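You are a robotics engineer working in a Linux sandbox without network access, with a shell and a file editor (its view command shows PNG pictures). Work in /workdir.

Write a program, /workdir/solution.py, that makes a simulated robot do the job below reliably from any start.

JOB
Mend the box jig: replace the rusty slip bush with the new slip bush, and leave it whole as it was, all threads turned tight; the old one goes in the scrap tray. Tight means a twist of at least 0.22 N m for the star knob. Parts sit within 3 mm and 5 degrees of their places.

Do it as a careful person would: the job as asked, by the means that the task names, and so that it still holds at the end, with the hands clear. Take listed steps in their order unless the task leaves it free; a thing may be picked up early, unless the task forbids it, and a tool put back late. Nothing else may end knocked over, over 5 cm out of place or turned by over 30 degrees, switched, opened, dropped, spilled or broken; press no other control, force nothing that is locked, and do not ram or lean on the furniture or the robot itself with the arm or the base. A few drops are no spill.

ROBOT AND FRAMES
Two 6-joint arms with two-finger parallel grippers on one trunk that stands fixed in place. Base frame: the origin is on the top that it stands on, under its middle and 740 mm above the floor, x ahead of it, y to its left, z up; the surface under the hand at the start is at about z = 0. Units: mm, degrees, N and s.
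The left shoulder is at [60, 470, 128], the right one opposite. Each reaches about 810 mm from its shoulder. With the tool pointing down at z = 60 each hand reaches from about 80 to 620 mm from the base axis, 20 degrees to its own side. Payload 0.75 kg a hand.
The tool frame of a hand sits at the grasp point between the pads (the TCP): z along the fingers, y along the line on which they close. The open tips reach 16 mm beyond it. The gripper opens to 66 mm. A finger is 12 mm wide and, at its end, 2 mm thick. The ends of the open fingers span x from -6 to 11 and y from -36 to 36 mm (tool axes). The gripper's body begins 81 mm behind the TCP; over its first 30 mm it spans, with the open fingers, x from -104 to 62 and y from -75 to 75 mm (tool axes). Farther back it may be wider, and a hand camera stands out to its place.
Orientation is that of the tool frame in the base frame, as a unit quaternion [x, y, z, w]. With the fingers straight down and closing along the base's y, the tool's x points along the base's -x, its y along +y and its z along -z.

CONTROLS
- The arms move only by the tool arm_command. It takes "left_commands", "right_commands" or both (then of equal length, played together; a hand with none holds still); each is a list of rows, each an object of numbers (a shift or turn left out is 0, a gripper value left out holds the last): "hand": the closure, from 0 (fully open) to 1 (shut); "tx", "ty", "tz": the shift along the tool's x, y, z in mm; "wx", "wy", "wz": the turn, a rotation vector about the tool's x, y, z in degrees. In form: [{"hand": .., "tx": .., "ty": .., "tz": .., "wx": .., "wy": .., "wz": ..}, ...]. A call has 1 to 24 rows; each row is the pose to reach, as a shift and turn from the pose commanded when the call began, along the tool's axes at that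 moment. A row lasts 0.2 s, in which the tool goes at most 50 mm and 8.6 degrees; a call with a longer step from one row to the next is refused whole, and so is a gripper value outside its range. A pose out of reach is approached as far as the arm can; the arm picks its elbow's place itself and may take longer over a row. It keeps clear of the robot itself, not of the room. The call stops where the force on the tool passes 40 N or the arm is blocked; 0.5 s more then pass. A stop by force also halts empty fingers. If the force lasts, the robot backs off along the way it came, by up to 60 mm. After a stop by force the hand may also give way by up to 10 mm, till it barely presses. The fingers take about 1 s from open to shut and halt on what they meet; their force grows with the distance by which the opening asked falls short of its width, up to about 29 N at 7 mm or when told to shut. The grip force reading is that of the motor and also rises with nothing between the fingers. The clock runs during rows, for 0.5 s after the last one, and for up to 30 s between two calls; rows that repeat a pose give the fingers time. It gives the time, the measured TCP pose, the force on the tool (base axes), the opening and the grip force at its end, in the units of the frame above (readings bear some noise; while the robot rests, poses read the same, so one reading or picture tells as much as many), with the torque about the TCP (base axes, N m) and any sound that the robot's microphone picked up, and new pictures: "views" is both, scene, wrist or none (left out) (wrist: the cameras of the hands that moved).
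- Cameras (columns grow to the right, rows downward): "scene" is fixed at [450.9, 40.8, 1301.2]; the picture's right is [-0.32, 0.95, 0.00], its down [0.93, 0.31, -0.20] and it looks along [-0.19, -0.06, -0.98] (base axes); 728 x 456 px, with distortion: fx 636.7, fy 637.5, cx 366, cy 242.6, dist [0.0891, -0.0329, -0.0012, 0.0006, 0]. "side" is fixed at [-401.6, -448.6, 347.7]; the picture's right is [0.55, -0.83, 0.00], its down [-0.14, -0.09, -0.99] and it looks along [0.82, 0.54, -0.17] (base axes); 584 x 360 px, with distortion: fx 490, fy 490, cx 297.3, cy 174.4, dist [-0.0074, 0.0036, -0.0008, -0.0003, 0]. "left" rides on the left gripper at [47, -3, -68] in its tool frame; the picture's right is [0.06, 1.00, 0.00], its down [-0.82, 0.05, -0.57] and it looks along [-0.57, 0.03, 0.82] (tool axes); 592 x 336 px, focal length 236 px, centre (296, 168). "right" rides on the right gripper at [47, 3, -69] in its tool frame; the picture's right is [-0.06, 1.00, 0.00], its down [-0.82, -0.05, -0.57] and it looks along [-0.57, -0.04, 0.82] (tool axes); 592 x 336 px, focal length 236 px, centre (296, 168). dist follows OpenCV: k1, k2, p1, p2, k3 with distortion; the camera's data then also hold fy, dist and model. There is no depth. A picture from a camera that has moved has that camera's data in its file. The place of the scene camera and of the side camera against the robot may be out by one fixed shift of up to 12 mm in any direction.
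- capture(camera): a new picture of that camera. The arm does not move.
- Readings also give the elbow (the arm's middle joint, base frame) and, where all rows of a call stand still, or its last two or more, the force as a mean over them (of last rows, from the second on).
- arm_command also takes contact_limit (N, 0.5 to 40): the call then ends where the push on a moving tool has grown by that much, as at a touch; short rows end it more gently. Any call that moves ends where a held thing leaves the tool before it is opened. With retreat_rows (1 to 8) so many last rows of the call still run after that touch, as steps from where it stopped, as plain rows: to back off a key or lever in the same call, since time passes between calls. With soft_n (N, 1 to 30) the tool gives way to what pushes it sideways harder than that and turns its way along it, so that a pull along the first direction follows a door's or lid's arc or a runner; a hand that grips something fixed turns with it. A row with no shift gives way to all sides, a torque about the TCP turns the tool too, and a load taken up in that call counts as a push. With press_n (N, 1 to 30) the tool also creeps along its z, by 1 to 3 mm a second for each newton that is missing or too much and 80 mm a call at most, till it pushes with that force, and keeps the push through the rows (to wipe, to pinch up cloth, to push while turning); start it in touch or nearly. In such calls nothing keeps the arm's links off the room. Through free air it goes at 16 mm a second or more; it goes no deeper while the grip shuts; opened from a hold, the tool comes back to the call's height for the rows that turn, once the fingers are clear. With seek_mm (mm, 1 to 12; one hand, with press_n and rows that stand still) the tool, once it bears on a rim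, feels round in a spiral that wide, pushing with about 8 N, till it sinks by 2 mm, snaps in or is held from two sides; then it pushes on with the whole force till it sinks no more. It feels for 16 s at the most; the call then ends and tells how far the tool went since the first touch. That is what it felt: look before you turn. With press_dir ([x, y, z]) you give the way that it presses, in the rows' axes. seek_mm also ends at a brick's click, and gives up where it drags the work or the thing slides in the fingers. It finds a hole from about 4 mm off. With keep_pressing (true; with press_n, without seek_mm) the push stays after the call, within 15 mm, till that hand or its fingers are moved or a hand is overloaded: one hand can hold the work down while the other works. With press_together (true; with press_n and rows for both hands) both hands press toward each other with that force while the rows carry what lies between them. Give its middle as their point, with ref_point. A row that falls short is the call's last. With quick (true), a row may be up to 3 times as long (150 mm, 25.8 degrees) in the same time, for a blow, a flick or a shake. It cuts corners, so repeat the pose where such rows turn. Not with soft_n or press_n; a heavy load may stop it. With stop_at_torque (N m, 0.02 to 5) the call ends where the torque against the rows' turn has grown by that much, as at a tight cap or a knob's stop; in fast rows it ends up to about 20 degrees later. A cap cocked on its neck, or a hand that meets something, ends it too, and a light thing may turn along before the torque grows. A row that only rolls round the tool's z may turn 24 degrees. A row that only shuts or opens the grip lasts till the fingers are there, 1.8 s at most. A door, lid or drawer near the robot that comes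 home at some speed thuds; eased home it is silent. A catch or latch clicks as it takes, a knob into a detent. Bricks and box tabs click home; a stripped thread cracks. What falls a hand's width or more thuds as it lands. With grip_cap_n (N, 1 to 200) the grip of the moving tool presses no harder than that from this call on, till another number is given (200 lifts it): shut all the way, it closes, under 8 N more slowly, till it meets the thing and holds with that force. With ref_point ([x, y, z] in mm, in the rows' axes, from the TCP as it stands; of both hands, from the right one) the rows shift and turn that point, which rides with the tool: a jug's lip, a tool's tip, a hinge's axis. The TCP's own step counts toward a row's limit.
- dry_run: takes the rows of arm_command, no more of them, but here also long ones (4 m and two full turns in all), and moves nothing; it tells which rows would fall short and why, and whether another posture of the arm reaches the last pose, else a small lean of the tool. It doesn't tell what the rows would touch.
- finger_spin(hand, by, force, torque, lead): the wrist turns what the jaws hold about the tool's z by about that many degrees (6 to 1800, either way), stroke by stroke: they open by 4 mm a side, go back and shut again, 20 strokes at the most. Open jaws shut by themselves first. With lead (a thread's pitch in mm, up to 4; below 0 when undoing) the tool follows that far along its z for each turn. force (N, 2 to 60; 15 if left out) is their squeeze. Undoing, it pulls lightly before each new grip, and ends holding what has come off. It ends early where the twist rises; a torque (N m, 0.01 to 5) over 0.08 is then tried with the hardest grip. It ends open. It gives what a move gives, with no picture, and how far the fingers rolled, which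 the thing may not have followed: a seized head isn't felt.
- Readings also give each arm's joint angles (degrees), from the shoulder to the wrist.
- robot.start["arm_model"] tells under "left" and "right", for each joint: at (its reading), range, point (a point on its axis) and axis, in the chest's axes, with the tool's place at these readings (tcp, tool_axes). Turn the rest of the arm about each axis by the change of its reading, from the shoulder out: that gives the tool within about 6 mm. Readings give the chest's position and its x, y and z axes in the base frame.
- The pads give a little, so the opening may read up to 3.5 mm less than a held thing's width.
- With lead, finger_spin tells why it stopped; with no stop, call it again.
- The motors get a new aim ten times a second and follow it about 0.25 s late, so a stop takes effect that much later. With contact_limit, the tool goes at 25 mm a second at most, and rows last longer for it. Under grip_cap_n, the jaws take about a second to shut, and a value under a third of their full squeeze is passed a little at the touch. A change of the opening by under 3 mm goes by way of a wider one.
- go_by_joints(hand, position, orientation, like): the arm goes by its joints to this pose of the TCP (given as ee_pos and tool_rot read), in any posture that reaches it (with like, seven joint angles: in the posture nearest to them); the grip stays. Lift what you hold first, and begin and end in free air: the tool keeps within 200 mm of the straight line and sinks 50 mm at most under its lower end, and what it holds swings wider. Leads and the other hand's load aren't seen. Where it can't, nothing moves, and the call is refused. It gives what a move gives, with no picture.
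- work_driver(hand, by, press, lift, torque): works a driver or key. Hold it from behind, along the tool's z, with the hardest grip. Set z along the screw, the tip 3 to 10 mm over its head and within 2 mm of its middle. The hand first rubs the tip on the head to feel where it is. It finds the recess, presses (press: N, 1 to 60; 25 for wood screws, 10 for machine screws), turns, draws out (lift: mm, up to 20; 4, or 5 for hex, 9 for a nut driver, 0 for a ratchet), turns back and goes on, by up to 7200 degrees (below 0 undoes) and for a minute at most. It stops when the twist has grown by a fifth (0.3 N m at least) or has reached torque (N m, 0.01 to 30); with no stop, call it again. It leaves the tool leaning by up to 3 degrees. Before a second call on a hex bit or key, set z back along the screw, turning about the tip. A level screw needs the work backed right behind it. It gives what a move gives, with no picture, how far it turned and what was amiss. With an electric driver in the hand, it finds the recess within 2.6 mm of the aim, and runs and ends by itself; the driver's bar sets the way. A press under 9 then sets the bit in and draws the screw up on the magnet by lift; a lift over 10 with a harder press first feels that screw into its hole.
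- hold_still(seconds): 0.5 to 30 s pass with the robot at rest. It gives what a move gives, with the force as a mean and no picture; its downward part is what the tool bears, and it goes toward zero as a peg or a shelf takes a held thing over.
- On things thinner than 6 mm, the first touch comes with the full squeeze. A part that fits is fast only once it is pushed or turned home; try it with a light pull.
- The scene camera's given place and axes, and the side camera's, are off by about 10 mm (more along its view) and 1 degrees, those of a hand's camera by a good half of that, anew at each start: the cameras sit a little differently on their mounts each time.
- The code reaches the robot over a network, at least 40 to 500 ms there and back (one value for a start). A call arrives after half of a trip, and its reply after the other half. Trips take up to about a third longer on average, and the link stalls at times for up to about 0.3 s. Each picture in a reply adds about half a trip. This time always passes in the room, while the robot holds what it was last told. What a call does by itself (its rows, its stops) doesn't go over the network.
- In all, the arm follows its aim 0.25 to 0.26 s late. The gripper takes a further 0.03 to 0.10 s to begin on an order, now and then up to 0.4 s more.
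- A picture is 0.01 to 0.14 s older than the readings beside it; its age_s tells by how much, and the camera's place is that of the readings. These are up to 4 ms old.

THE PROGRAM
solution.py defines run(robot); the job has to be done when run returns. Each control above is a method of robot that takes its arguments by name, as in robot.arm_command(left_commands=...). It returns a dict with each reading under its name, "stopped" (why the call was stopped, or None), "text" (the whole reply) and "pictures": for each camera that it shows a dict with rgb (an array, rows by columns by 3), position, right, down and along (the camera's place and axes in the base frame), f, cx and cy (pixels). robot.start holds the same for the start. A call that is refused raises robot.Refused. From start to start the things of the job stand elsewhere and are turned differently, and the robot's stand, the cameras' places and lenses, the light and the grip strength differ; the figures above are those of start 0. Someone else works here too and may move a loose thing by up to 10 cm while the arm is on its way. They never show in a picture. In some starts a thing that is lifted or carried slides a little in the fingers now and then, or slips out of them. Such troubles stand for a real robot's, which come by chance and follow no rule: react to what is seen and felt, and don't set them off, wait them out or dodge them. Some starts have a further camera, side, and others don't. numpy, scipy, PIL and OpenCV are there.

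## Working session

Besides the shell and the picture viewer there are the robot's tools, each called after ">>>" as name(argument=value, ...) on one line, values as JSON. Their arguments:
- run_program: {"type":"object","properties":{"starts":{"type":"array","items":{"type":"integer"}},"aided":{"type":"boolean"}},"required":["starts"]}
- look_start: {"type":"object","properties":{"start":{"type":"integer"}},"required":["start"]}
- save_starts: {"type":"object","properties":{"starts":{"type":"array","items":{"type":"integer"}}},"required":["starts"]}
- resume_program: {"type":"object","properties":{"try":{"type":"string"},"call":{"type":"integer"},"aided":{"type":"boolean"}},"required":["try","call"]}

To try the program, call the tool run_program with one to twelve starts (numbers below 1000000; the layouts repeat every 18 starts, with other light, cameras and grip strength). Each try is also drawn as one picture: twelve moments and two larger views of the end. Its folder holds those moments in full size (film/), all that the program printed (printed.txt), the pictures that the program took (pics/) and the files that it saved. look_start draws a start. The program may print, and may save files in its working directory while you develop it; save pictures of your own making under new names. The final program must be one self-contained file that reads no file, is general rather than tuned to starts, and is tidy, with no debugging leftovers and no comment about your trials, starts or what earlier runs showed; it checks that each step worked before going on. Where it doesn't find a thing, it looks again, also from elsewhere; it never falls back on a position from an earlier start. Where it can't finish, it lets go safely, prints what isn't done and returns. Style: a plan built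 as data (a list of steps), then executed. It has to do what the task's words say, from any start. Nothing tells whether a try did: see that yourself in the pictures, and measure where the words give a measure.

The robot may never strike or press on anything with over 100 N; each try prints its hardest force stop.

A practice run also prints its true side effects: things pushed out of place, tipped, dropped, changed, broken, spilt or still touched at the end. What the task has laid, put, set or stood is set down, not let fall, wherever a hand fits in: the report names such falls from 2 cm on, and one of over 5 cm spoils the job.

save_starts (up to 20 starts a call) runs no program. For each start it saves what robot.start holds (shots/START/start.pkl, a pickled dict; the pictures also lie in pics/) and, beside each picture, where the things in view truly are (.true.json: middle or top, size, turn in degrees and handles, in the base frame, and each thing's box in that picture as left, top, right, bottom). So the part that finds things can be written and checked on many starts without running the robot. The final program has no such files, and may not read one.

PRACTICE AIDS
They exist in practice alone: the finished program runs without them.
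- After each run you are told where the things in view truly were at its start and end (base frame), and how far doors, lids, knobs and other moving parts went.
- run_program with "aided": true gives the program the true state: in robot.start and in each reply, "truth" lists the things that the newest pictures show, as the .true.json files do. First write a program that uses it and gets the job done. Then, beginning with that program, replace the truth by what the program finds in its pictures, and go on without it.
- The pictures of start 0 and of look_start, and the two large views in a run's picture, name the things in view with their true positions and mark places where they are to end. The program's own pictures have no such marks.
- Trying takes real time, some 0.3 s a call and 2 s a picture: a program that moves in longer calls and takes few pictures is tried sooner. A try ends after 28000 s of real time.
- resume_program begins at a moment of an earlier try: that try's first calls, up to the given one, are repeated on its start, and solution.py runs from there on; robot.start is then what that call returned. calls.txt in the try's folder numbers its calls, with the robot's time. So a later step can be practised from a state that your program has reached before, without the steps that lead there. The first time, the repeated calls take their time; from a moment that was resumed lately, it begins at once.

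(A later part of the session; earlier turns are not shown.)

```bash
cd /workdir; d=$(ls -d runs/* | tail -1); echo $d; wc $d/dbg.txt; cut -c1-200 $d/dbg.txt | head -70
```

```text
runs/009_start10
  2220  34684 204096 runs/009_start10/dbg.txt
survey  
  overview  
    travel v[ 319.9 -499.9  288.    10.     0. ] right 
      TEXT right joints allow a turn about the tool's z of: [190.0, -150.0]
      move v[ 334.9 -115.1  288.     0.1    0.7] v[ 319.9 -499.9  288.    10.     0. ] v[ 319.9 -499.9  288.    10.     0. ]  => #2 r v[ 318.6 -501.3  286.7   10.2    0.5] op 66.1 F[0.4, 0.1, 0.6] Tz 
    travel v[319.9 500.1 288.  -10.    0. ] left 
      TEXT left joints allow a turn about the tool's z of: [150.0, -190.0]
      move v[316.4 159.5 288.    0.    0.6] v[319.9 500.1 288.  -10.    0. ] v[319.9 500.1 288.  -10.    0. ]  => #4 l v[318.7 499.8 290.1 -10.2   0.2] op 66.1 F[-2.9, -0.4, -3.4] Tz -0.04
  search jig (0.79,[316.6  -9.9  16.6   0.6   0.1])
  search scrap tray (0.90,[-29.6 270.7  -5.2  -0.3   0.3])
  search new slip bush (0.85,[-164.4 -186.1    0.1   -3.8    0.1])
undo_knob  
  pic 0 #6
  find_mount   => True
  travel v[-43.3 -44.2 230.   -0.6   0. ] 
    TEXT right joints allow a turn about the tool's z of: [110.0, -230.0]
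    move v[  -3.3 -491.6  286.2    9.5    0.6] v[-43.3 -44.2 286.2  -0.6   0. ] v[-43.3 -44.2 230.   -0.6   0. ]  => #7 r v[-43.3 -44.  230.3  -0.6   0.3] op 66.1 F[3.8, 6.9, 3.3] Tz 0.01
  pic 1 #8
  learn [-1.29  0.83  1.47 -0.93  3.27  1.44] (0.92, 531)
  grip_knob 144.00 
    TEXT right joints allow a turn about the tool's z of: [110.0, -230.0]
    set_fingers 49.50  => #9 r v[-44.8 -43.3 232.2   0.8   3.3] op 50.2 F[1.3, 2.1, -1.2] Tz -0.01
    travel v[  0.   0. 138. -72.   0.] 
      TEXT right joints allow a turn about the tool's z of: [40.0, -310.0]
      move v[-44.8 -43.3 232.2   0.8   3.3] v[ -4.4  -7.9 232.2 -72.    0. ] v[  0.   0. 138. -72.   0.]  => #10 r v[ -0.    1.  137.6 -72.3   0.1] op 50.2 F[-0.1, 1.2, 1.9] Tz 0.03
    sight star knob 
      pic 2 #11
      learn [-0.9  -0.21 -0.45 -0.12 -0.17  0.16] (0.95, 279)
    => True [ 0.2 -0.6 89.  35.8  0.2] TRUE ([0.0, 0.0, 102.0], -90.0, 0)
    TEXT right joints allow a turn about the tool's z of: [40.0, -310.0]
    move v[  0.2  -0.6 113.  -72.2   0. ] pace=12 => #12 r v[ -0.5  -0.1 111.8 -72.2   0.3] op 50.2 F[0.1, 0.5, 0.8] Tz 0.01
    TEXT right joints allow a turn about the tool's z of: [40.0, -310.0]
    move v[  0.2  -0.6 113.  -72.2   0. ] pace=12 => #13 r v[ -0.9  -0.8 114.6 -72.2   0.3] op 50.2 F[2.4, 6.2, 1.1] Tz -0.02
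    TEXT right joints allow a turn about the tool's z of: [40.0, -310.0]
    move v[  0.2  -0.6 113.  -72.2   0. ] pace=12 => #14 r v[ -0.8  -1.3 114.3 -72.2   0.1] op 50.2 F[-3.1, -5.2, -1.1] Tz 0.01
    TEXT right joints allow a turn about the tool's z of: [40.0, -310.0]
    move v[  0.2  -0.6 113.  -72.2   0. ] pace=12 => #15 r v[ -0.2  -1.3 112.6 -72.2   0.2] op 50.2 F[-2.9, -5.6, -1.2] Tz -0.05
    TEXT right joints allow a turn about the tool's z of: [40.0, -310.0]
    move v[  0.2  -0.6 113.  -72.2   0. ] pace=12 => #16 r v[ -0.   -1.1 112.7 -72.2   0.2] op 50.2 F[-2.4, -5.1, -1.0] Tz -0.01
    TEXT right joints allow a turn about the tool's z of: [40.0, -310.0]
    set_fingers 0  => #17 r v[  0.3  -0.8 112.8 -72.2   0.1] op 35.0 F[-3.7, -5.5, 0.3] Tz 0.01
  => -1.00
  TEXT right joints allow a turn about the tool's z of: [330.0, -20.0]
  roll -288.00 advance=-1.00 => #18 r v[  -0.1   -0.7  113.7 -144.4    0.4] op 35.0 F[-3.4, -4.7, 7.0] Tz -0.07
  grip_knob 144.00 
    TEXT right joints allow a turn about the tool's z of: [330.0, -20.0]
    set_fingers 49.50  => #19 r v[   0.1   -0.6  113.7 -144.1    0.4] op 49.8 F[-2.5, -2.5, -1.3] Tz -0.02
    TEXT right joints allow a turn about the tool's z of: [150.0, -190.0]
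    TEXT right joints allow a turn about the tool's z of: [40.0, -310.0]
    move v[  0.2  -0.6 114.  -72.2   0. ]  => #21 r v[ -0.3  -1.2 113.6 -72.2   0.1] op 49.8 F[2.4, 4.7, -0.1] Tz 0.01
    sight star knob 
      pic 3 #22
      learn [-0.18  0.48  0.3  -0.11 -0.13  0.01] (0.93, 220)
    => True [  0.3   0.1  90.5 -35.9   0.5] TRUE ([0.0, 0.0, 103.0], -162.0, 0)
    TEXT right joints allow a turn about the tool's z of: [40.0, -300.0]
    move v[  0.3   0.1 114.5 -71.9   0. ] pace=12 => #23 r v[  0.4   0.1 113.2 -71.7   0. ] op 49.8 F[-3.8, -5.6, -1.6] Tz -0.02
    TEXT right joints allow a turn about the tool's z of: [40.0, -300.0]
    set_fingers 0  => #24 r v[  0.2   0.2 113.2 -71.7   0. ] op 35.0 F[-2.6, -4.7, 2.9] Tz -0.01
  => 0.46
  TEXT right joints allow a turn about the tool's z of: [330.0, -20.0]
  roll -288.00 advance=-1.00 => #25 r v[   0.5    0.2  114.  -144.1    0.5] op 35.0 F[-3.5, -5.0, 3.1] Tz -0.07
  grip_knob 144.00 
    TEXT right joints allow a turn about the tool's z of: [330.0, -20.0]
    set_fingers 49.50  => #26 r v[   0.3    1.5  114.  -144.2    0.3] op 49.8 F[-0.6, -0.8, 0.5] Tz 0.0
    TEXT right joints allow a turn about the tool's z of: [150.0, -190.0]
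    TEXT right joints allow a turn about the tool's z of: [40.0, -310.0]
    move v[  0.3   0.1 115.5 -71.9   0. ]  => #28 r v[ -0.1   0.4 115.2 -71.9   0.1] op 49.8 F[2.2, 4.9, -0.3] Tz 0.01
    sight star knob 
      pic 4 #29
      learn [ 0.02  0.21  0.15  0.01 -0.01 -0.03] (0.95, 231)
```

```bash
cd /workdir; wc -l dev/p*.py dev/hooks.py; cat dev/build.sh; cat dev/p1_geom.py dev/p2_vision.py
```

```text
   97 dev/p1_geom.py
  280 dev/p2_vision.py
  282 dev/p3_arm.py
  233 dev/p4_things.py
  518 dev/p5_job.py
   92 dev/hooks.py
 1502 total
#!/bin/bash
cd /workdir; cat dev/p1_geom.py dev/p2_vision.py dev/p3_arm.py dev/p4_things.py dev/p5_job.py > solution.py
if [ "$1" != final ]; then printf '\n\nimport sys; sys.path.insert(0,"/workdir/dev"); import hooks, importlib; importlib.reload(hooks); hooks.install(globals())\n' >> solution.py; fi
if [ -n "$2" ]; then cat dev/$2 >> solution.py; fi
python -m py_compile solution.py && echo built
"""Mend the box jig: change its rusty slip bush for the new one."""
from collections import namedtuple
from dataclasses import dataclass
from functools import cached_property

import cv2
import numpy as np
from scipy import ndimage
from scipy.spatial.transform import Rotation

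# ---------------------------------------------------------------- geometry
# Poses are 4 x 4 matrices; lengths are in mm and angles in degrees.

X, Y, Z = np.eye(3)


def pose(position=(0, 0, 0), rotation=np.eye(3)):
    out = np.eye(4)
    out[:3, :3], out[:3, 3] = rotation, position
    return out


def shift(x=0.0, y=0.0, z=0.0):
    return pose((x, y, z))


def turn(axis, angle=1.0):
    vector = np.asarray(axis, float) * angle
    return pose(rotation=Rotation.from_rotvec(vector, degrees=True).as_matrix())


def twists(steps):
    """Poses from rows of a shift and a rotation vector."""
    steps = np.atleast_2d(np.array(steps, float))
    out = np.tile(np.eye(4), (len(steps), 1, 1))
    out[:, :3, :3] = Rotation.from_rotvec(steps[:, 3:], degrees=True).as_matrix()
    out[:, :3, 3] = steps[:, :3]
    return out


def twist(step):
    return twists(step)[0]


def untwist(frame):
    return np.r_[frame[:3, 3], Rotation.from_matrix(frame[:3, :3]).as_rotvec(degrees=True)]


def inverse(frame):
    return pose(-frame[:3, :3].T @ frame[:3, 3], frame[:3, :3].T)


def carry(frame, points):
    """Points taken through one pose, or through each of a stack of poses."""
    if frame.ndim == 2:
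        return np.asarray(points, float) @ frame[:3, :3].T + frame[:3, 3]
    return points @ frame[:, :3, :3].transpose(0, 2, 1) + frame[:, None, :3, 3]


def norm(vector):
    return np.linalg.norm(vector, axis=-1)


def unit(vector):
    return vector / np.maximum(norm(vector), 1e-9)[..., None]


def angle_between(a, b):
    return np.degrees(np.arccos(np.clip(unit(a) @ unit(b), -1, 1)))


def yaw_of(frame):
    return np.degrees(np.arctan2(frame[1, 0], frame[0, 0]))


def wrapped(angle, period=360.0):
    return (angle + period / 2) % period - period / 2


def gap(goal, frame):
    """Shift and turn, in the outer axes, that take a pose to the goal."""
    rotation = Rotation.from_matrix(goal[:3, :3] @ frame[:3, :3].T)
    return np.r_[goal[:3, 3] - frame[:3, 3], rotation.as_rotvec(degrees=True)]


def moved(frame, step):
    """The pose shifted, and turned about its own origin, in the outer axes."""
    return pose(frame[:3, 3] + step[:3], turn(step[3:])[:3, :3] @ frame[:3, :3])


def grid(*axes):
    return np.stack(np.meshgrid(*axes, indexing="ij"), -1).reshape(-1, len(axes))


def span(limit, step):
    count = int(round(limit / step))
    return np.arange(-count, count + 1) * float(step)


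# ---------------------------------------------------------------- shapes

WOOD, RED, GREY = (205, 170, 130), (165, 70, 65), (130, 135, 150)
BLACK, BLUE, RUST, YELLOW = (50, 50, 55), (40, 70, 150), (140, 72, 40), (200, 175, 40)
METAL = (np.nan,) * 3   # mirrors its surroundings, so its edges may run either way

CELL = 3.0              # the bench is mapped in square cells
CELLS = grid(np.arange(-120, 660, CELL), np.arange(-720, 520, CELL))
PLAN_SIZE = tuple(len(np.unique(axis)) for axis in CELLS.T)

Edges = namedtuple("Edges", "points tangents tones")
Fit = namedtuple("Fit", "pose support count")


def circle(radius, x=0.0, y=0.0, corners=36):
    angles = np.arange(corners) * 2 * np.pi / corners
    return np.c_[x + radius * np.cos(angles), y + radius * np.sin(angles)]


def rectangle(half_x, half_y, x=0.0, y=0.0):
    return np.array([(1, -1), (1, 1), (-1, 1), (-1, -1)]) * (half_x, half_y) + (x, y)


def raised(outline, z):
    return np.c_[outline, np.full(len(outline), float(z))]


def along_outline(outline, spacing=3.0):
    """Points along a closed outline, with the direction and the number of their side."""
    sides = np.roll(outline, -1, 0) - outline
    counts = np.maximum(1, np.round(norm(sides) / spacing)).astype(int)
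    index = np.repeat(np.arange(len(outline)), counts)
    share = np.concatenate([(np.arange(n) + 0.5) / n for n in counts])
    return outline[index] + sides[index] * share[:, None], unit(sides)[index], index


class Prism:
    """An anticlockwise outline drawn out along z, with round holes in its end faces."""

    def __init__(self, outline, low, high, colour, holes=(), traced=True, hollow=False):
        self.outline, self.low, self.high = np.asarray(outline, float), low, high
        self.colour, self.traced, self.hollow = colour, traced, hollow
        self.rim, self.rim_way, self.rim_side = along_outline(self.outline)
        self.holes = [along_outline(circle(*hole, corners=24)[::-1]) for hole in holes]
        sides = np.roll(self.outline, -1, 0) - self.outline
        self.normals = np.c_[sides[:, 1], -sides[:, 0]]

    def remoteness(self, eye):
        return (abs(np.clip(eye[2], self.low, self.high) - eye[2]),
                norm(self.outline.mean(0) - eye[:2]))

    def edges(self, eye):
        """The edges that face the eye, as (points, tangents, kind), the solid on their left."""
        facing = ((eye[:2] - self.outline) * self.normals).sum(1) > 0
        seen = facing[self.rim_side]
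        found = []
        for z, face_seen, way in ((self.high, eye[2] > self.high, 1), (self.low, eye[2] < self.low, -1)):
            rim, tangents = raised(self.rim, z), way * raised(self.rim_way, 0)
            if not face_seen:
                found.append((rim[seen], -tangents[seen], "outline"))
                continue
            found.append((rim[~seen], tangents[~seen], "outline"))
            if not self.hollow:
                found.append((rim[seen], tangents[seen], "crease"))
            found += [(raised(p, z), way * raised(t, 0), "hole") for p, t, _ in self.holes]
        heights = np.arange(self.low + 1.5, self.high - 1, 2.0)
        for corner in np.flatnonzero(facing != np.roll(facing, 1)):
            points = np.c_[np.tile(self.outline[corner], (len(heights), 1)), heights]
            found.append((points, np.tile(-Z if facing[corner] else Z, (len(heights), 1)), "outline"))
        return found

    @cached_property
    def surface(self):
        """Points that are spread over the walls and the upper face."""
        middle = self.outline.mean(0)
        rings = np.linspace(0, 1, int(norm(self.rim - middle).min() / 6) + 2)[:0 if self.hollow else -1]
        levels = np.linspace(self.low, self.high, int((self.high - self.low) / 7) + 2)
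        return np.concatenate([raised(self.rim, z) for z in levels]
                              + [raised(middle + ring * (self.rim[::2] - middle), self.high) for ring in rings])

    def paint(self, canvas, view, frame, value):
        ends = [view.project(carry(frame, raised(self.outline, z))) for z in (self.low, self.high)]
        if not np.isfinite(ends).all():
            return
        low, high = np.round(np.clip(ends, -9000, 9000) * 8).astype(np.int32)
        sides = np.stack([low, np.roll(low, -1, 0), np.roll(high, -1, 0), high], 1)
        for polygon in (low, high, *sides):
            cv2.fillPoly(canvas, [polygon], value, shift=3)


# ---------------------------------------------------------------- pictures

class View:
    """A picture with its lens; fitted poses are in the camera's own frame."""

    def __init__(self, picture):
        self.rgb = picture["rgb"].astype(np.float32)
        self.smooth = cv2.GaussianBlur(self.rgb, (0, 0), 0.6)
        self.size = np.array(self.rgb.shape[1::-1])
        self.focal = np.array([picture["f"], picture.get("fy", picture["f"])])
        self.centre = np.array([picture["cx"], picture["cy"]], float)
        self.distortion = np.asarray(picture.get("dist", np.zeros(5)), float)
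        axes = np.array([picture[name] for name in ("right", "down", "along")]).T
        self.camera = pose(picture["position"], Rotation.from_matrix(axes).as_matrix())
        self.hidden = np.zeros(self.rgb.shape[:2], np.uint8)

    @cached_property
    def colours(self):
        """For each known colour, the pixels that come nearest to it."""
        tints, light = tint(self.smooth), self.smooth[..., 1]
        wood, wood_light = tint(np.array(WOOD)), 160.0
        for _ in range(3):
            near = (norm(tints - wood) < 0.12) & (light > 70)
            if near.mean() > 0.02:
                wood, wood_light = np.median(tints[near], 0), np.median(light[near])
        known = {WOOD: wood, METAL: -0.15 * wood, **{c: tint(np.array(c)) for c in (RED, BLUE, RUST, YELLOW)}}
        nearest = np.argmin([norm(tints - value) for value in known.values()], 0)
        masks = {colour: nearest == number for number, colour in enumerate(known)}
        masks[BLACK] = masks[METAL] & (light < 0.62 * wood_light) | masks[WOOD] & (light < 0.35 * wood_light)
        masks[METAL] &= ~masks[BLACK]
        masks[WOOD] &= ~masks[BLACK]
        return masks

    @cached_property
    def ground(self):
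        """The pixels of what parts may lie on: the bench, the jig's base and the tray."""
        return self.colours[WOOD] | self.colours[RED] | self.colours[YELLOW]

    def project(self, points):
        depth = np.where(points[..., 2:] > 5, points[..., 2:], np.nan)
        flat = points[..., :2] / depth
        if self.distortion.any():
            k1, k2, p1, p2, k3 = self.distortion
            x, y = flat[..., 0], flat[..., 1]
            r2 = np.minimum(x * x + y * y, 1.0)
            radial = 1 + r2 * (k1 + r2 * (k2 + r2 * k3))
            flat = np.stack([x * radial + 2 * p1 * x * y + p2 * (r2 + 2 * x * x),
                             y * radial + 2 * p2 * x * y + p1 * (r2 + 2 * y * y)], -1)
        return flat * self.focal + self.centre

    def plan(self, mask, z):
        """The cells of the bench, at some height, that lie in sight on a mask's pixels."""
        pixels = self.project(carry(inverse(self.camera), raised(CELLS, z)))
        return (self.contains(pixels) & self.read((mask > 0) & (self.hidden == 0), pixels)).reshape(PLAN_SIZE)

    def contains(self, pixels, margin=2):
        return ((pixels >= margin) & (pixels <= self.size - 1 - margin)).all(-1)

    def read(self, image, pixels):
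        index = np.clip(np.round(np.nan_to_num(pixels)), 0, self.size - 1).astype(int)
        return image[index[..., 1], index[..., 0]]

    def sample(self, image, pixels):
        where = np.nan_to_num(pixels, nan=-9.0).astype(np.float32)
        return cv2.remap(image, where, None, cv2.INTER_LINEAR, borderMode=cv2.BORDER_REPLICATE)

    def trace(self, frame, edges):
        """The pixels of edge points, and their normals out of the solid."""
        pixels = self.project(carry(frame, edges.points))
        way = unit(self.project(carry(frame, edges.points + 0.2 * edges.tangents)) - pixels)
        return pixels, np.stack([-way[..., 1], way[..., 0]], -1)

    def cover(self, shape, frame):
        """The pixels that a shape covers."""
        mask = np.zeros_like(self.hidden)
        for prism in shape:
            prism.paint(mask, self, frame, 1)
        return cv2.dilate(mask, np.ones((5, 5), np.uint8))

    def visible_edges(self, shape, frame, hidden):
        """A shape's edges in sight, each with the step in colour that it should show."""
        eye = inverse(frame)[:3, 3]
        order = sorted(shape, key=lambda prism: prism.remoteness(eye), reverse=True)
        labels = np.zeros_like(self.hidden)
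        for number, prism in enumerate(order, 1):
            prism.paint(labels, self, frame, number)
        labels[hidden > 0] = len(order) + 1
        colours = np.array([WOOD] + [prism.colour for prism in order] + [METAL])
        parts = [(np.zeros((0, 3)),) * 3]
        for number, prism in enumerate(order, 1):
            for points, tangents, kind in prism.edges(eye) if prism.traced else ():
                pixels, normals = self.trace(frame, Edges(points, tangents, None))
                inner, outer = (self.read(labels, pixels + way * normals) for way in (-1.5, 2.5))
                beyond = outer < number if kind == "outline" else outer == number
                keep = self.contains(pixels, 3) & (inner == number) & beyond
                tones = unit(colours[number] - colours[outer])
                if kind != "outline":
                    tones[:] = unit(np.ones(3)) if kind == "hole" and prism.colour != BLACK else 0
                parts.append((points[keep], tangents[keep], np.nan_to_num(tones[keep])))
        return Edges(*(np.concatenate(column) for column in zip(*parts)))

    def find_edges(self, pixels, normals, tones, reach):
        """How far along each normal the best edge lies, and how strong it is."""
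        steps = span(reach + 2, 0.5)
        profile = self.sample(self.smooth, pixels[:, None] + steps[:, None] * normals[:, None])
        strength = contrast(profile[:, :-4] - profile[:, 4:], tones[:, None])
        steps = steps[2:-2]
        middle = strength[:, 1:-1]
        peaks = (middle >= strength[:, :-2]) & (middle >= strength[:, 2:])
        merit = np.sqrt(middle) * peaks * np.exp(-0.5 * (steps[1:-1] / (0.8 * reach)) ** 2)
        best, rows = merit.argmax(1) + 1, np.arange(len(pixels))
        before, peak, after = (strength[rows, best + k] for k in (-1, 0, 1))
        fine = np.clip(0.5 * (after - before) / np.maximum(2 * peak - before - after, 1e-3), -1, 1)
        return steps[best] + 0.5 * fine, np.where(merit.max(1) > 0, peak, 0)

    def fit(self, edges_at, frame, doubt, reaches, pivot=None):
        """Pull a pose onto the picture's edges, within a doubt about the axes of the pivot."""
        pivot = frame if pivot is None else pivot
        rest, step, doubt = inverse(pivot) @ frame, np.zeros(6), np.array(doubt, float)
        for reach in reaches:
            frame = pivot @ twist(step) @ rest
            edges = edges_at(frame)
            if len(edges.points) < 12:
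                return Fit(frame, 0.0, 0)
            pixels, normals = self.trace(frame, edges)
            offsets, strength = self.find_edges(pixels, normals, edges.tones, reach)
            targets = pixels + offsets[:, None] * normals
            trust = np.clip((strength - 6) / 25, 0, 1)
            for _ in range(4):
                trials = pivot @ twists(step + np.r_[np.zeros((1, 6)), 0.01 * np.eye(6)]) @ rest
                misses = np.nan_to_num(((self.project(carry(trials, edges.points)) - targets) * normals).sum(-1))
                slopes = (misses[1:] - misses[0]) / 0.01
                weights = 2 * trust / (1 + (misses[0] / max(0.35 * reach, 0.6)) ** 2) ** 2
                step -= np.linalg.solve((slopes * weights) @ slopes.T + np.diag(doubt ** -2),
                                        (slopes * weights) @ misses[0] + step / doubt ** 2)
        agreed = (np.abs(misses[0]) < 1.0) & (strength > 10)
        return Fit(pivot @ twist(step) @ rest, agreed.mean(), int(agreed.sum()))

    def rank(self, edges, frames, blur):
        """How well each of many poses lays the same edges on the blurred picture."""
        blurred = cv2.GaussianBlur(self.rgb, (0, 0), blur)
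        stride = max(1, len(edges.points) // 220)
        edges = Edges(*(column[::stride] for column in edges))
        scores = []
        for batch in np.array_split(frames, len(frames) // 500 + 1):
            pixels, normals = self.trace(batch, edges)
            inner, outer = (self.sample(blurred, pixels + way * blur * normals) for way in (-1.2, 1.2))
            strength = contrast(inner - outer, edges.tones)
            clear = self.contains(pixels) & (self.read(self.hidden, pixels) == 0)
            scores.append(np.where(clear, strength / (strength + 30), 0.15).mean(1))
        return np.concatenate(scores)

    def locate(self, shape, frame, doubt, steps=None, pivot=None, hidden=None, blur=2.0, tries=4):
        """The pose of a shape, sought among steps about the pivot and then fitted."""
        hidden = self.hidden if hidden is None else hidden

        def edges_at(trial):
            return self.visible_edges(shape, trial, hidden)

        if steps is None:
            return self.fit(edges_at, frame, doubt, (6, 4, 2.5, 1.5, 1.5), pivot)
        pivot = frame if pivot is None else pivot
        pivots = pivot @ twists(steps)
        frames = pivots @ inverse(pivot) @ frame
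        edges = self.visible_edges(shape, frame, np.zeros_like(hidden))
        if len(edges.points) < 12:
            return Fit(frame, 0.0, 0)
        scores = self.rank(edges, frames, blur)
        marks = self.project(carry(frames, edges.points[::len(edges.points) // 8]))
        fits = []
        for _ in range(tries):
            best = scores.argmax()
            fits.append(self.fit(edges_at, frames[best], doubt, (2.5 * blur, 4, 2.5, 1.5, 1.5), pivots[best]))
            scores[np.nan_to_num(norm(marks - marks[best])).max(1) < 3 * blur] = 0
        return max(fits, key=lambda fit: fit.support * fit.count)


def tint(rgb):
    """Red and blue against green, whatever the brightness."""
    logs = np.log(rgb + 8.0)
    return logs[..., ::2] - logs[..., 1:2]


def contrast(steps, tones):
    """The size of steps in colour, as far as they go the way that is expected."""
    size = norm(steps)
    agreement = np.where(tones.any(-1), np.maximum((steps * tones).sum(-1), 0), 0.7 * size)
    return np.sqrt(size * agreement)
```

```bash
cd /workdir; cat dev/p3_arm.py
```

```text
# ---------------------------------------------------------------- arms

JOINTS = [0, 1, 3, 4, 5, 6]     # the third of the seven readings is no joint
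FULL_OPENING = 66.0
ROW_NAMES = ("tx", "ty", "tz", "wx", "wy", "wz")


class Trouble(Exception):
    """A step did not come off."""


def pointing_down(position, yaw=0.0):
    """Fingers down; at yaw 0 they close along y, and the camera is on the robot's side."""
    return pose(position, turn(Z, yaw)[:3, :3] @ np.diag([-1.0, 1.0, -1.0]))


def finger_edges(opening):
    """The outline of both fingers near their tips, as the hand's camera sees it."""
    points, tangents = [], []
    for side in (-1, 1):
        corners = np.array([(13.34, 12.27, -8.7), (8.66, 0.32, 16.3), (-1.13, -0.14, 15.2), (-10.39, 2.46, -9.8)])
        corners = (corners + Y * opening / 2) * (1, side, 1)
        for a, b, shares in zip(corners, corners[1:], (np.linspace(0, 0.9, 30), np.linspace(0.15, 0.85, 10),
                                                        np.linspace(0.08, 1.2, 30))):
            points.append(a + (b - a) * shares[:, None])
            tangents.append(np.tile(unit(b - a) * side, (len(shares), 1)))
    points = np.concatenate(points)
    return Edges(points, np.concatenate(tangents), np.tile(-unit(np.ones(3)), (len(points), 1)))


FINGER_HULL = np.array([(8.7, 0, 16.3), (8.7, 0.5, 16.3), (-1.1, 0, 15.2), (13.3, 12.3, -8.7), (-10.4, 2.4, -9.8),
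                        (17, 22, -28), (-20, 5, -36), (20, 60, -42), (-20, 60, -42)])


class Arm:
    """One arm: its kinematics, the play in its joints, and where its tool truly is."""

    def __init__(self, link, side):
        self.link, self.side = link, side
        model, chest = link.last["arm_model"][side], np.array(link.last["chest position"])
        self.zero, self.ranges = np.array(model["at"])[JOINTS], np.array(model["range"])[JOINTS]
        self.points, self.axes = np.array(model["point"])[JOINTS] + chest, unit(np.array(model["axis"])[JOINTS])
        self.home = pose(model["tcp"] + chest, Rotation.from_matrix(np.transpose(model["tool_axes"])).as_matrix())
        self.shoulder = self.points[1]
        self.aim = None                     # the pose last commanded, while that is known
        self.closure = 0.0
        self.way = np.zeros(6)              # the way in which each joint last went
        self.play_trim = np.zeros((2, 6))
        self.error = np.zeros(9)            # of the six joint readings and of the arm's place
        self.error_spread = np.diag(np.array([1.5, 1, 1, 2.5, 2.5, 2.5, 15, 15, 4]) ** 2)
        self.calibrated = False
        self.mount = None                   # the camera in the tool's frame

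    # Readings

    @property
    def reading(self):
        last = self.link.last
        return pose(last[self.side + "_ee_pos"], Rotation.from_quat(last[self.side + "_tool_rot"]).as_matrix())

    @property
    def joints(self):
        return self.solve(self.reading, np.array(self.link.last[self.side + "_joint angles"])[JOINTS])

    @property
    def opening(self):
        return self.link.last[self.side + "_opening"]

    @property
    def tool(self):
        return self.true_pose(self.joints)

    # Kinematics

    def forward(self, joints):
        """The tool's pose, and how it changes with each joint."""
        rotations = Rotation.from_rotvec(self.axes * (joints - self.zero)[:, None], degrees=True).as_matrix()
        frame, axes, points = np.eye(4), [], []
        for axis, point, rotation in zip(self.axes, self.points, rotations):
            axes.append(frame[:3, :3] @ axis)
            points.append(carry(frame, point))
            frame = frame @ pose(point - rotation @ point, rotation)
        frame = frame @ self.home
        return frame, np.r_[np.radians(np.cross(axes, frame[:3, 3] - points)).T, np.transpose(axes)]

    def true_pose(self, joints):
        return shift(*self.error[6:]) @ self.forward(joints + self.error[:6])[0]

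    def solve(self, goal, joints):
        joints = np.array(joints, float)
        for _ in range(40):
            frame, slopes = self.forward(joints)
            change = np.linalg.solve(slopes.T @ slopes + 1e-5 * np.eye(6), slopes.T @ gap(goal, frame))
            joints += change / max(1, np.abs(change).max() / 15)
            if np.abs(change).max() < 1e-3:
                break
        return joints

    def joints_for(self, goal, seed):
        return self.solve(shift(*-self.error[6:]) @ goal, seed + self.error[:6]) - self.error[:6]

    def to_wrist(self, goal):
        return carry(goal, (0, 0, -200)) - self.shoulder - self.error[6:]

    def posture_for(self, goal):
        """The joints, elbow up and forearm unrolled, that reach a true pose with room to spare."""
        away = self.to_wrist(goal)
        if norm(away) > 598 or norm(away[:2]) < 130:
            return None
        waist = np.degrees(np.arctan2(away[1], away[0])) * self.axes[0, 2]
        straight = self.forward(np.array([waist, 10, 85, 0, 85, 0]))[0]
        roll = untwist(inverse(straight) @ goal)[5] * np.sign(self.axes[5] @ self.home[:3, 2])
        joints = self.joints_for(goal, np.array([waist, 10, 85, 0, 85, roll]))
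        joints[5] = wrapped(joints[5])
        inside = (joints > self.ranges[:, 0] + 5) & (joints < self.ranges[:, 1] - 5)
        return joints if inside.all() and joints[4] > 12 and norm(gap(goal, self.true_pose(joints))) < 0.5 else None

    def within_reach(self, goal):
        """The pose, drawn towards the shoulder if it is too far off."""
        for _ in range(60):
            away = self.to_wrist(goal)
            if norm(away) < 594:
                break
            goal = shift(*-3 * unit(away * (1, 1, 0))) @ goal
        return goal

    def line_to(self, goal, start, pace):
        """Joint postures along a straight line, the wrist rolling the way that its range allows."""
        end, first, path = self.posture_for(goal), self.true_pose(start), [start]
        if end is None:
            raise Trouble(f"a place is out of the {self.side} hand's reach")
        count = int(max(norm(goal[:3, 3] - first[:3, 3]) / pace, np.abs(end - start).max() / 7.5)) + 1
        for share in np.arange(1, count + 1) / count:
            blend = start + share * (end - start)
            position = first[:3, 3] + share * (goal[:3, 3] - first[:3, 3])
            path.append(self.joints_for(pose(position, self.true_pose(blend)[:3, :3]), blend))
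        return path[1:]

    def path_through(self, goals, pace):
        path = [self.joints]
        for goal in goals:
            path += self.line_to(goal, path[-1], pace)
        return path

    def learn_pose(self, true_tool):
        """Update the errors of the readings from a tool pose that a picture has shown."""
        self.error_spread += np.diag(np.array([0.1] * 6 + [0.7] * 3) ** 2)
        slopes = np.c_[self.forward(self.joints + self.error[:6])[1], np.eye(6)[:, :3]]
        noise = np.diag(np.array([0.15] * 3 + [0.12] * 3) ** 2)
        gain = self.error_spread @ slopes.T @ np.linalg.inv(slopes @ self.error_spread @ slopes.T + noise)
        for _ in range(2):
            self.error += gain @ gap(true_tool, self.tool)
        self.error_spread -= gain @ slopes @ self.error_spread

    # Motion

    def lead(self, joints, way):
        """How far a command must lie beyond the joints to move them that way; 0 is at rest."""
        reach = norm(self.forward(joints)[0][:2, 3] - self.shoulder[:2])
        back, forth = self.play_trim + [(-0.12, -0.0055 * reach, -0.9, -0.1, -0.3, -0.2),
                                        (0.18, 0.0, 0.05, 0.1, 0.35, 0.3)]
        return (back + forth) / 2 + way * (forth - back) / 2

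    def take_aim(self):
        """Learn the commanded pose, by commanding the one at which the arm rests."""
        joints = self.joints
        aim = self.forward(joints + self.lead(joints, 0))[0]
        self.link.call("go_by_joints", hand=self.side, position=aim[:3, 3].tolist(),
                       orientation=Rotation.from_matrix(aim[:3, :3]).as_quat().tolist(),
                       like=list(self.link.last[self.side + "_joint angles"]))
        self.aim, self.way = aim, np.zeros(6)

    def send(self, aims, **options):
        """Command a run of poses; tells whether it went through without a stop."""
        poses, last = [], self.aim
        for aim in aims:
            step = gap(aim, last)
            count = int(max(norm(step[:3]) / 48, norm(step[3:]) / 8.4)) + 1
            poses += [moved(last, step * k / count) for k in range(1, count + 1)]
            last = aim
        for first in range(0, len(poses), 24):
            part = poses[first:first + 24]
            rows = [dict(zip(ROW_NAMES, untwist(inverse(self.aim) @ p).tolist()), hand=self.closure) for p in part]
            reply = self.link.call("arm_command", **{self.side + "_commands": rows}, **options)
            self.aim = part[-1]
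            if reply["stopped"]:
                self.aim = None
                return False
        return True

    def move(self, *goals, pace=35.0, free=True, **options):
        """Take the tool in straight lines through true poses, leading each joint by its play."""
        if self.aim is None:
            self.take_aim()
        path = self.path_through(goals, pace)
        aims, mark = [], path[0]
        for joints in path[1:]:
            going = np.abs(joints - mark) > (0.02, 0.04, 0.06, 0.08, 0.08, 0.15)
            self.way, mark = np.where(going, np.sign(joints - mark), self.way), np.where(going, joints, mark)
            aims.append(self.forward(joints + self.lead(joints, self.way))[0])
        if not self.send(aims + aims[-1:], **options):
            return False
        if free:
            short = np.clip(path[-1] - self.joints, -0.6, 0.6)
            self.play_trim += 0.3 * short * np.array([self.way < 0, self.way > 0])
            self.play_trim = np.clip(self.play_trim, -1.5, 1.5)
        return True

    def settle(self, goal, within=0.6, pace=35.0, tries=7):
        """Move, and correct until the tool rests close to the goal."""
        for _ in range(tries):
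            miss = gap(goal, self.tool)
            if norm(miss[:2]) < within and abs(miss[2]) < 2 * within and norm(miss[3:]) < within:
                return
            if not self.move(goal, pace=pace):
                raise Trouble(f"the {self.side} hand met something on its way")

    def roll(self, angle, pace=24.0, advance=0.0, **options):
        """Turn the wrist about the fingers' axis, clockwise as seen from behind them."""
        if self.aim is None:
            self.take_aim()
        count = min(24, int(abs(angle) / pace) + 1)
        rows = [dict(wz=angle * k / count, tz=advance * k / count, hand=self.closure) for k in range(1, count + 1)]
        reply = self.link.call("arm_command", **{self.side + "_commands": rows + rows[-1:][:24 - count]}, **options)
        self.aim = None if reply["stopped"] else self.aim @ turn(Z, angle) @ shift(z=advance)
        return not reply["stopped"]

    def seek(self, force):
        """Feel round for a hole under the part in the hand, and push it in."""
        down = (self.tool[:3, :3].T @ -Z).tolist()
        self.link.call("arm_command", **{self.side + "_commands": [dict(hand=self.closure)] * 3},
                       press_n=force, press_dir=down, seek_mm=3)
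        self.aim = None

    def set_fingers(self, opening, **options):
        if self.aim is None:
            self.take_aim()
        self.closure = float(np.clip(1 - opening / FULL_OPENING, 0, 1))
        self.send([self.aim] * 2, **options)

    # Sight

    def look(self):
        """A new picture from this hand, with its camera's true pose and the fingers masked."""
        view = View(self.link.call("capture", camera=self.side)["pictures"][self.side])
        if self.mount is not None:
            view.camera = self.tool @ self.mount
            for side in (-1, 1):
                hull = (FINGER_HULL + Y * self.opening / 2) * (1, side, 1)
                pixels = view.project(carry(inverse(self.mount), hull))
                pixels = np.clip(pixels[np.isfinite(pixels).all(1)], -9000, 9000)
                cv2.fillConvexPoly(view.hidden, cv2.convexHull(np.round(pixels).astype(np.int32)), 1)
            view.hidden = cv2.dilate(view.hidden, np.ones((7, 7), np.uint8))
        return view

    def find_mount(self):
        """Work out how the camera sits on the hand from where it sees the fingertips."""
        view, edges = self.look(), finger_edges(self.opening)
        tool = inverse(view.camera) @ self.reading
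        frames = tool @ twists(grid(span(16, 1.6), span(12, 1.5), span(18, 2), [0], [0], [0]))
        fit = view.fit(lambda _: edges, frames[view.rank(edges, frames, 2.5).argmax()],
                       (6, 6, 6, 0.5, 0.5, 0.5), (6, 4, 2.5, 1.5))
        if fit.support > 0.85:
            self.mount = inverse(fit.pose)
        return self.mount is not None


class Link:
    """The robot, with its latest readings."""

    def __init__(self, robot):
        self.robot, self.last = robot, dict(robot.start)

    def call(self, name, **arguments):
        try:
            reply = getattr(self.robot, name)(**arguments)
        except self.robot.Refused as refusal:
            raise Trouble(f"{name} was refused: {refusal}") from refusal
        self.last.update(reply)
        return reply
```

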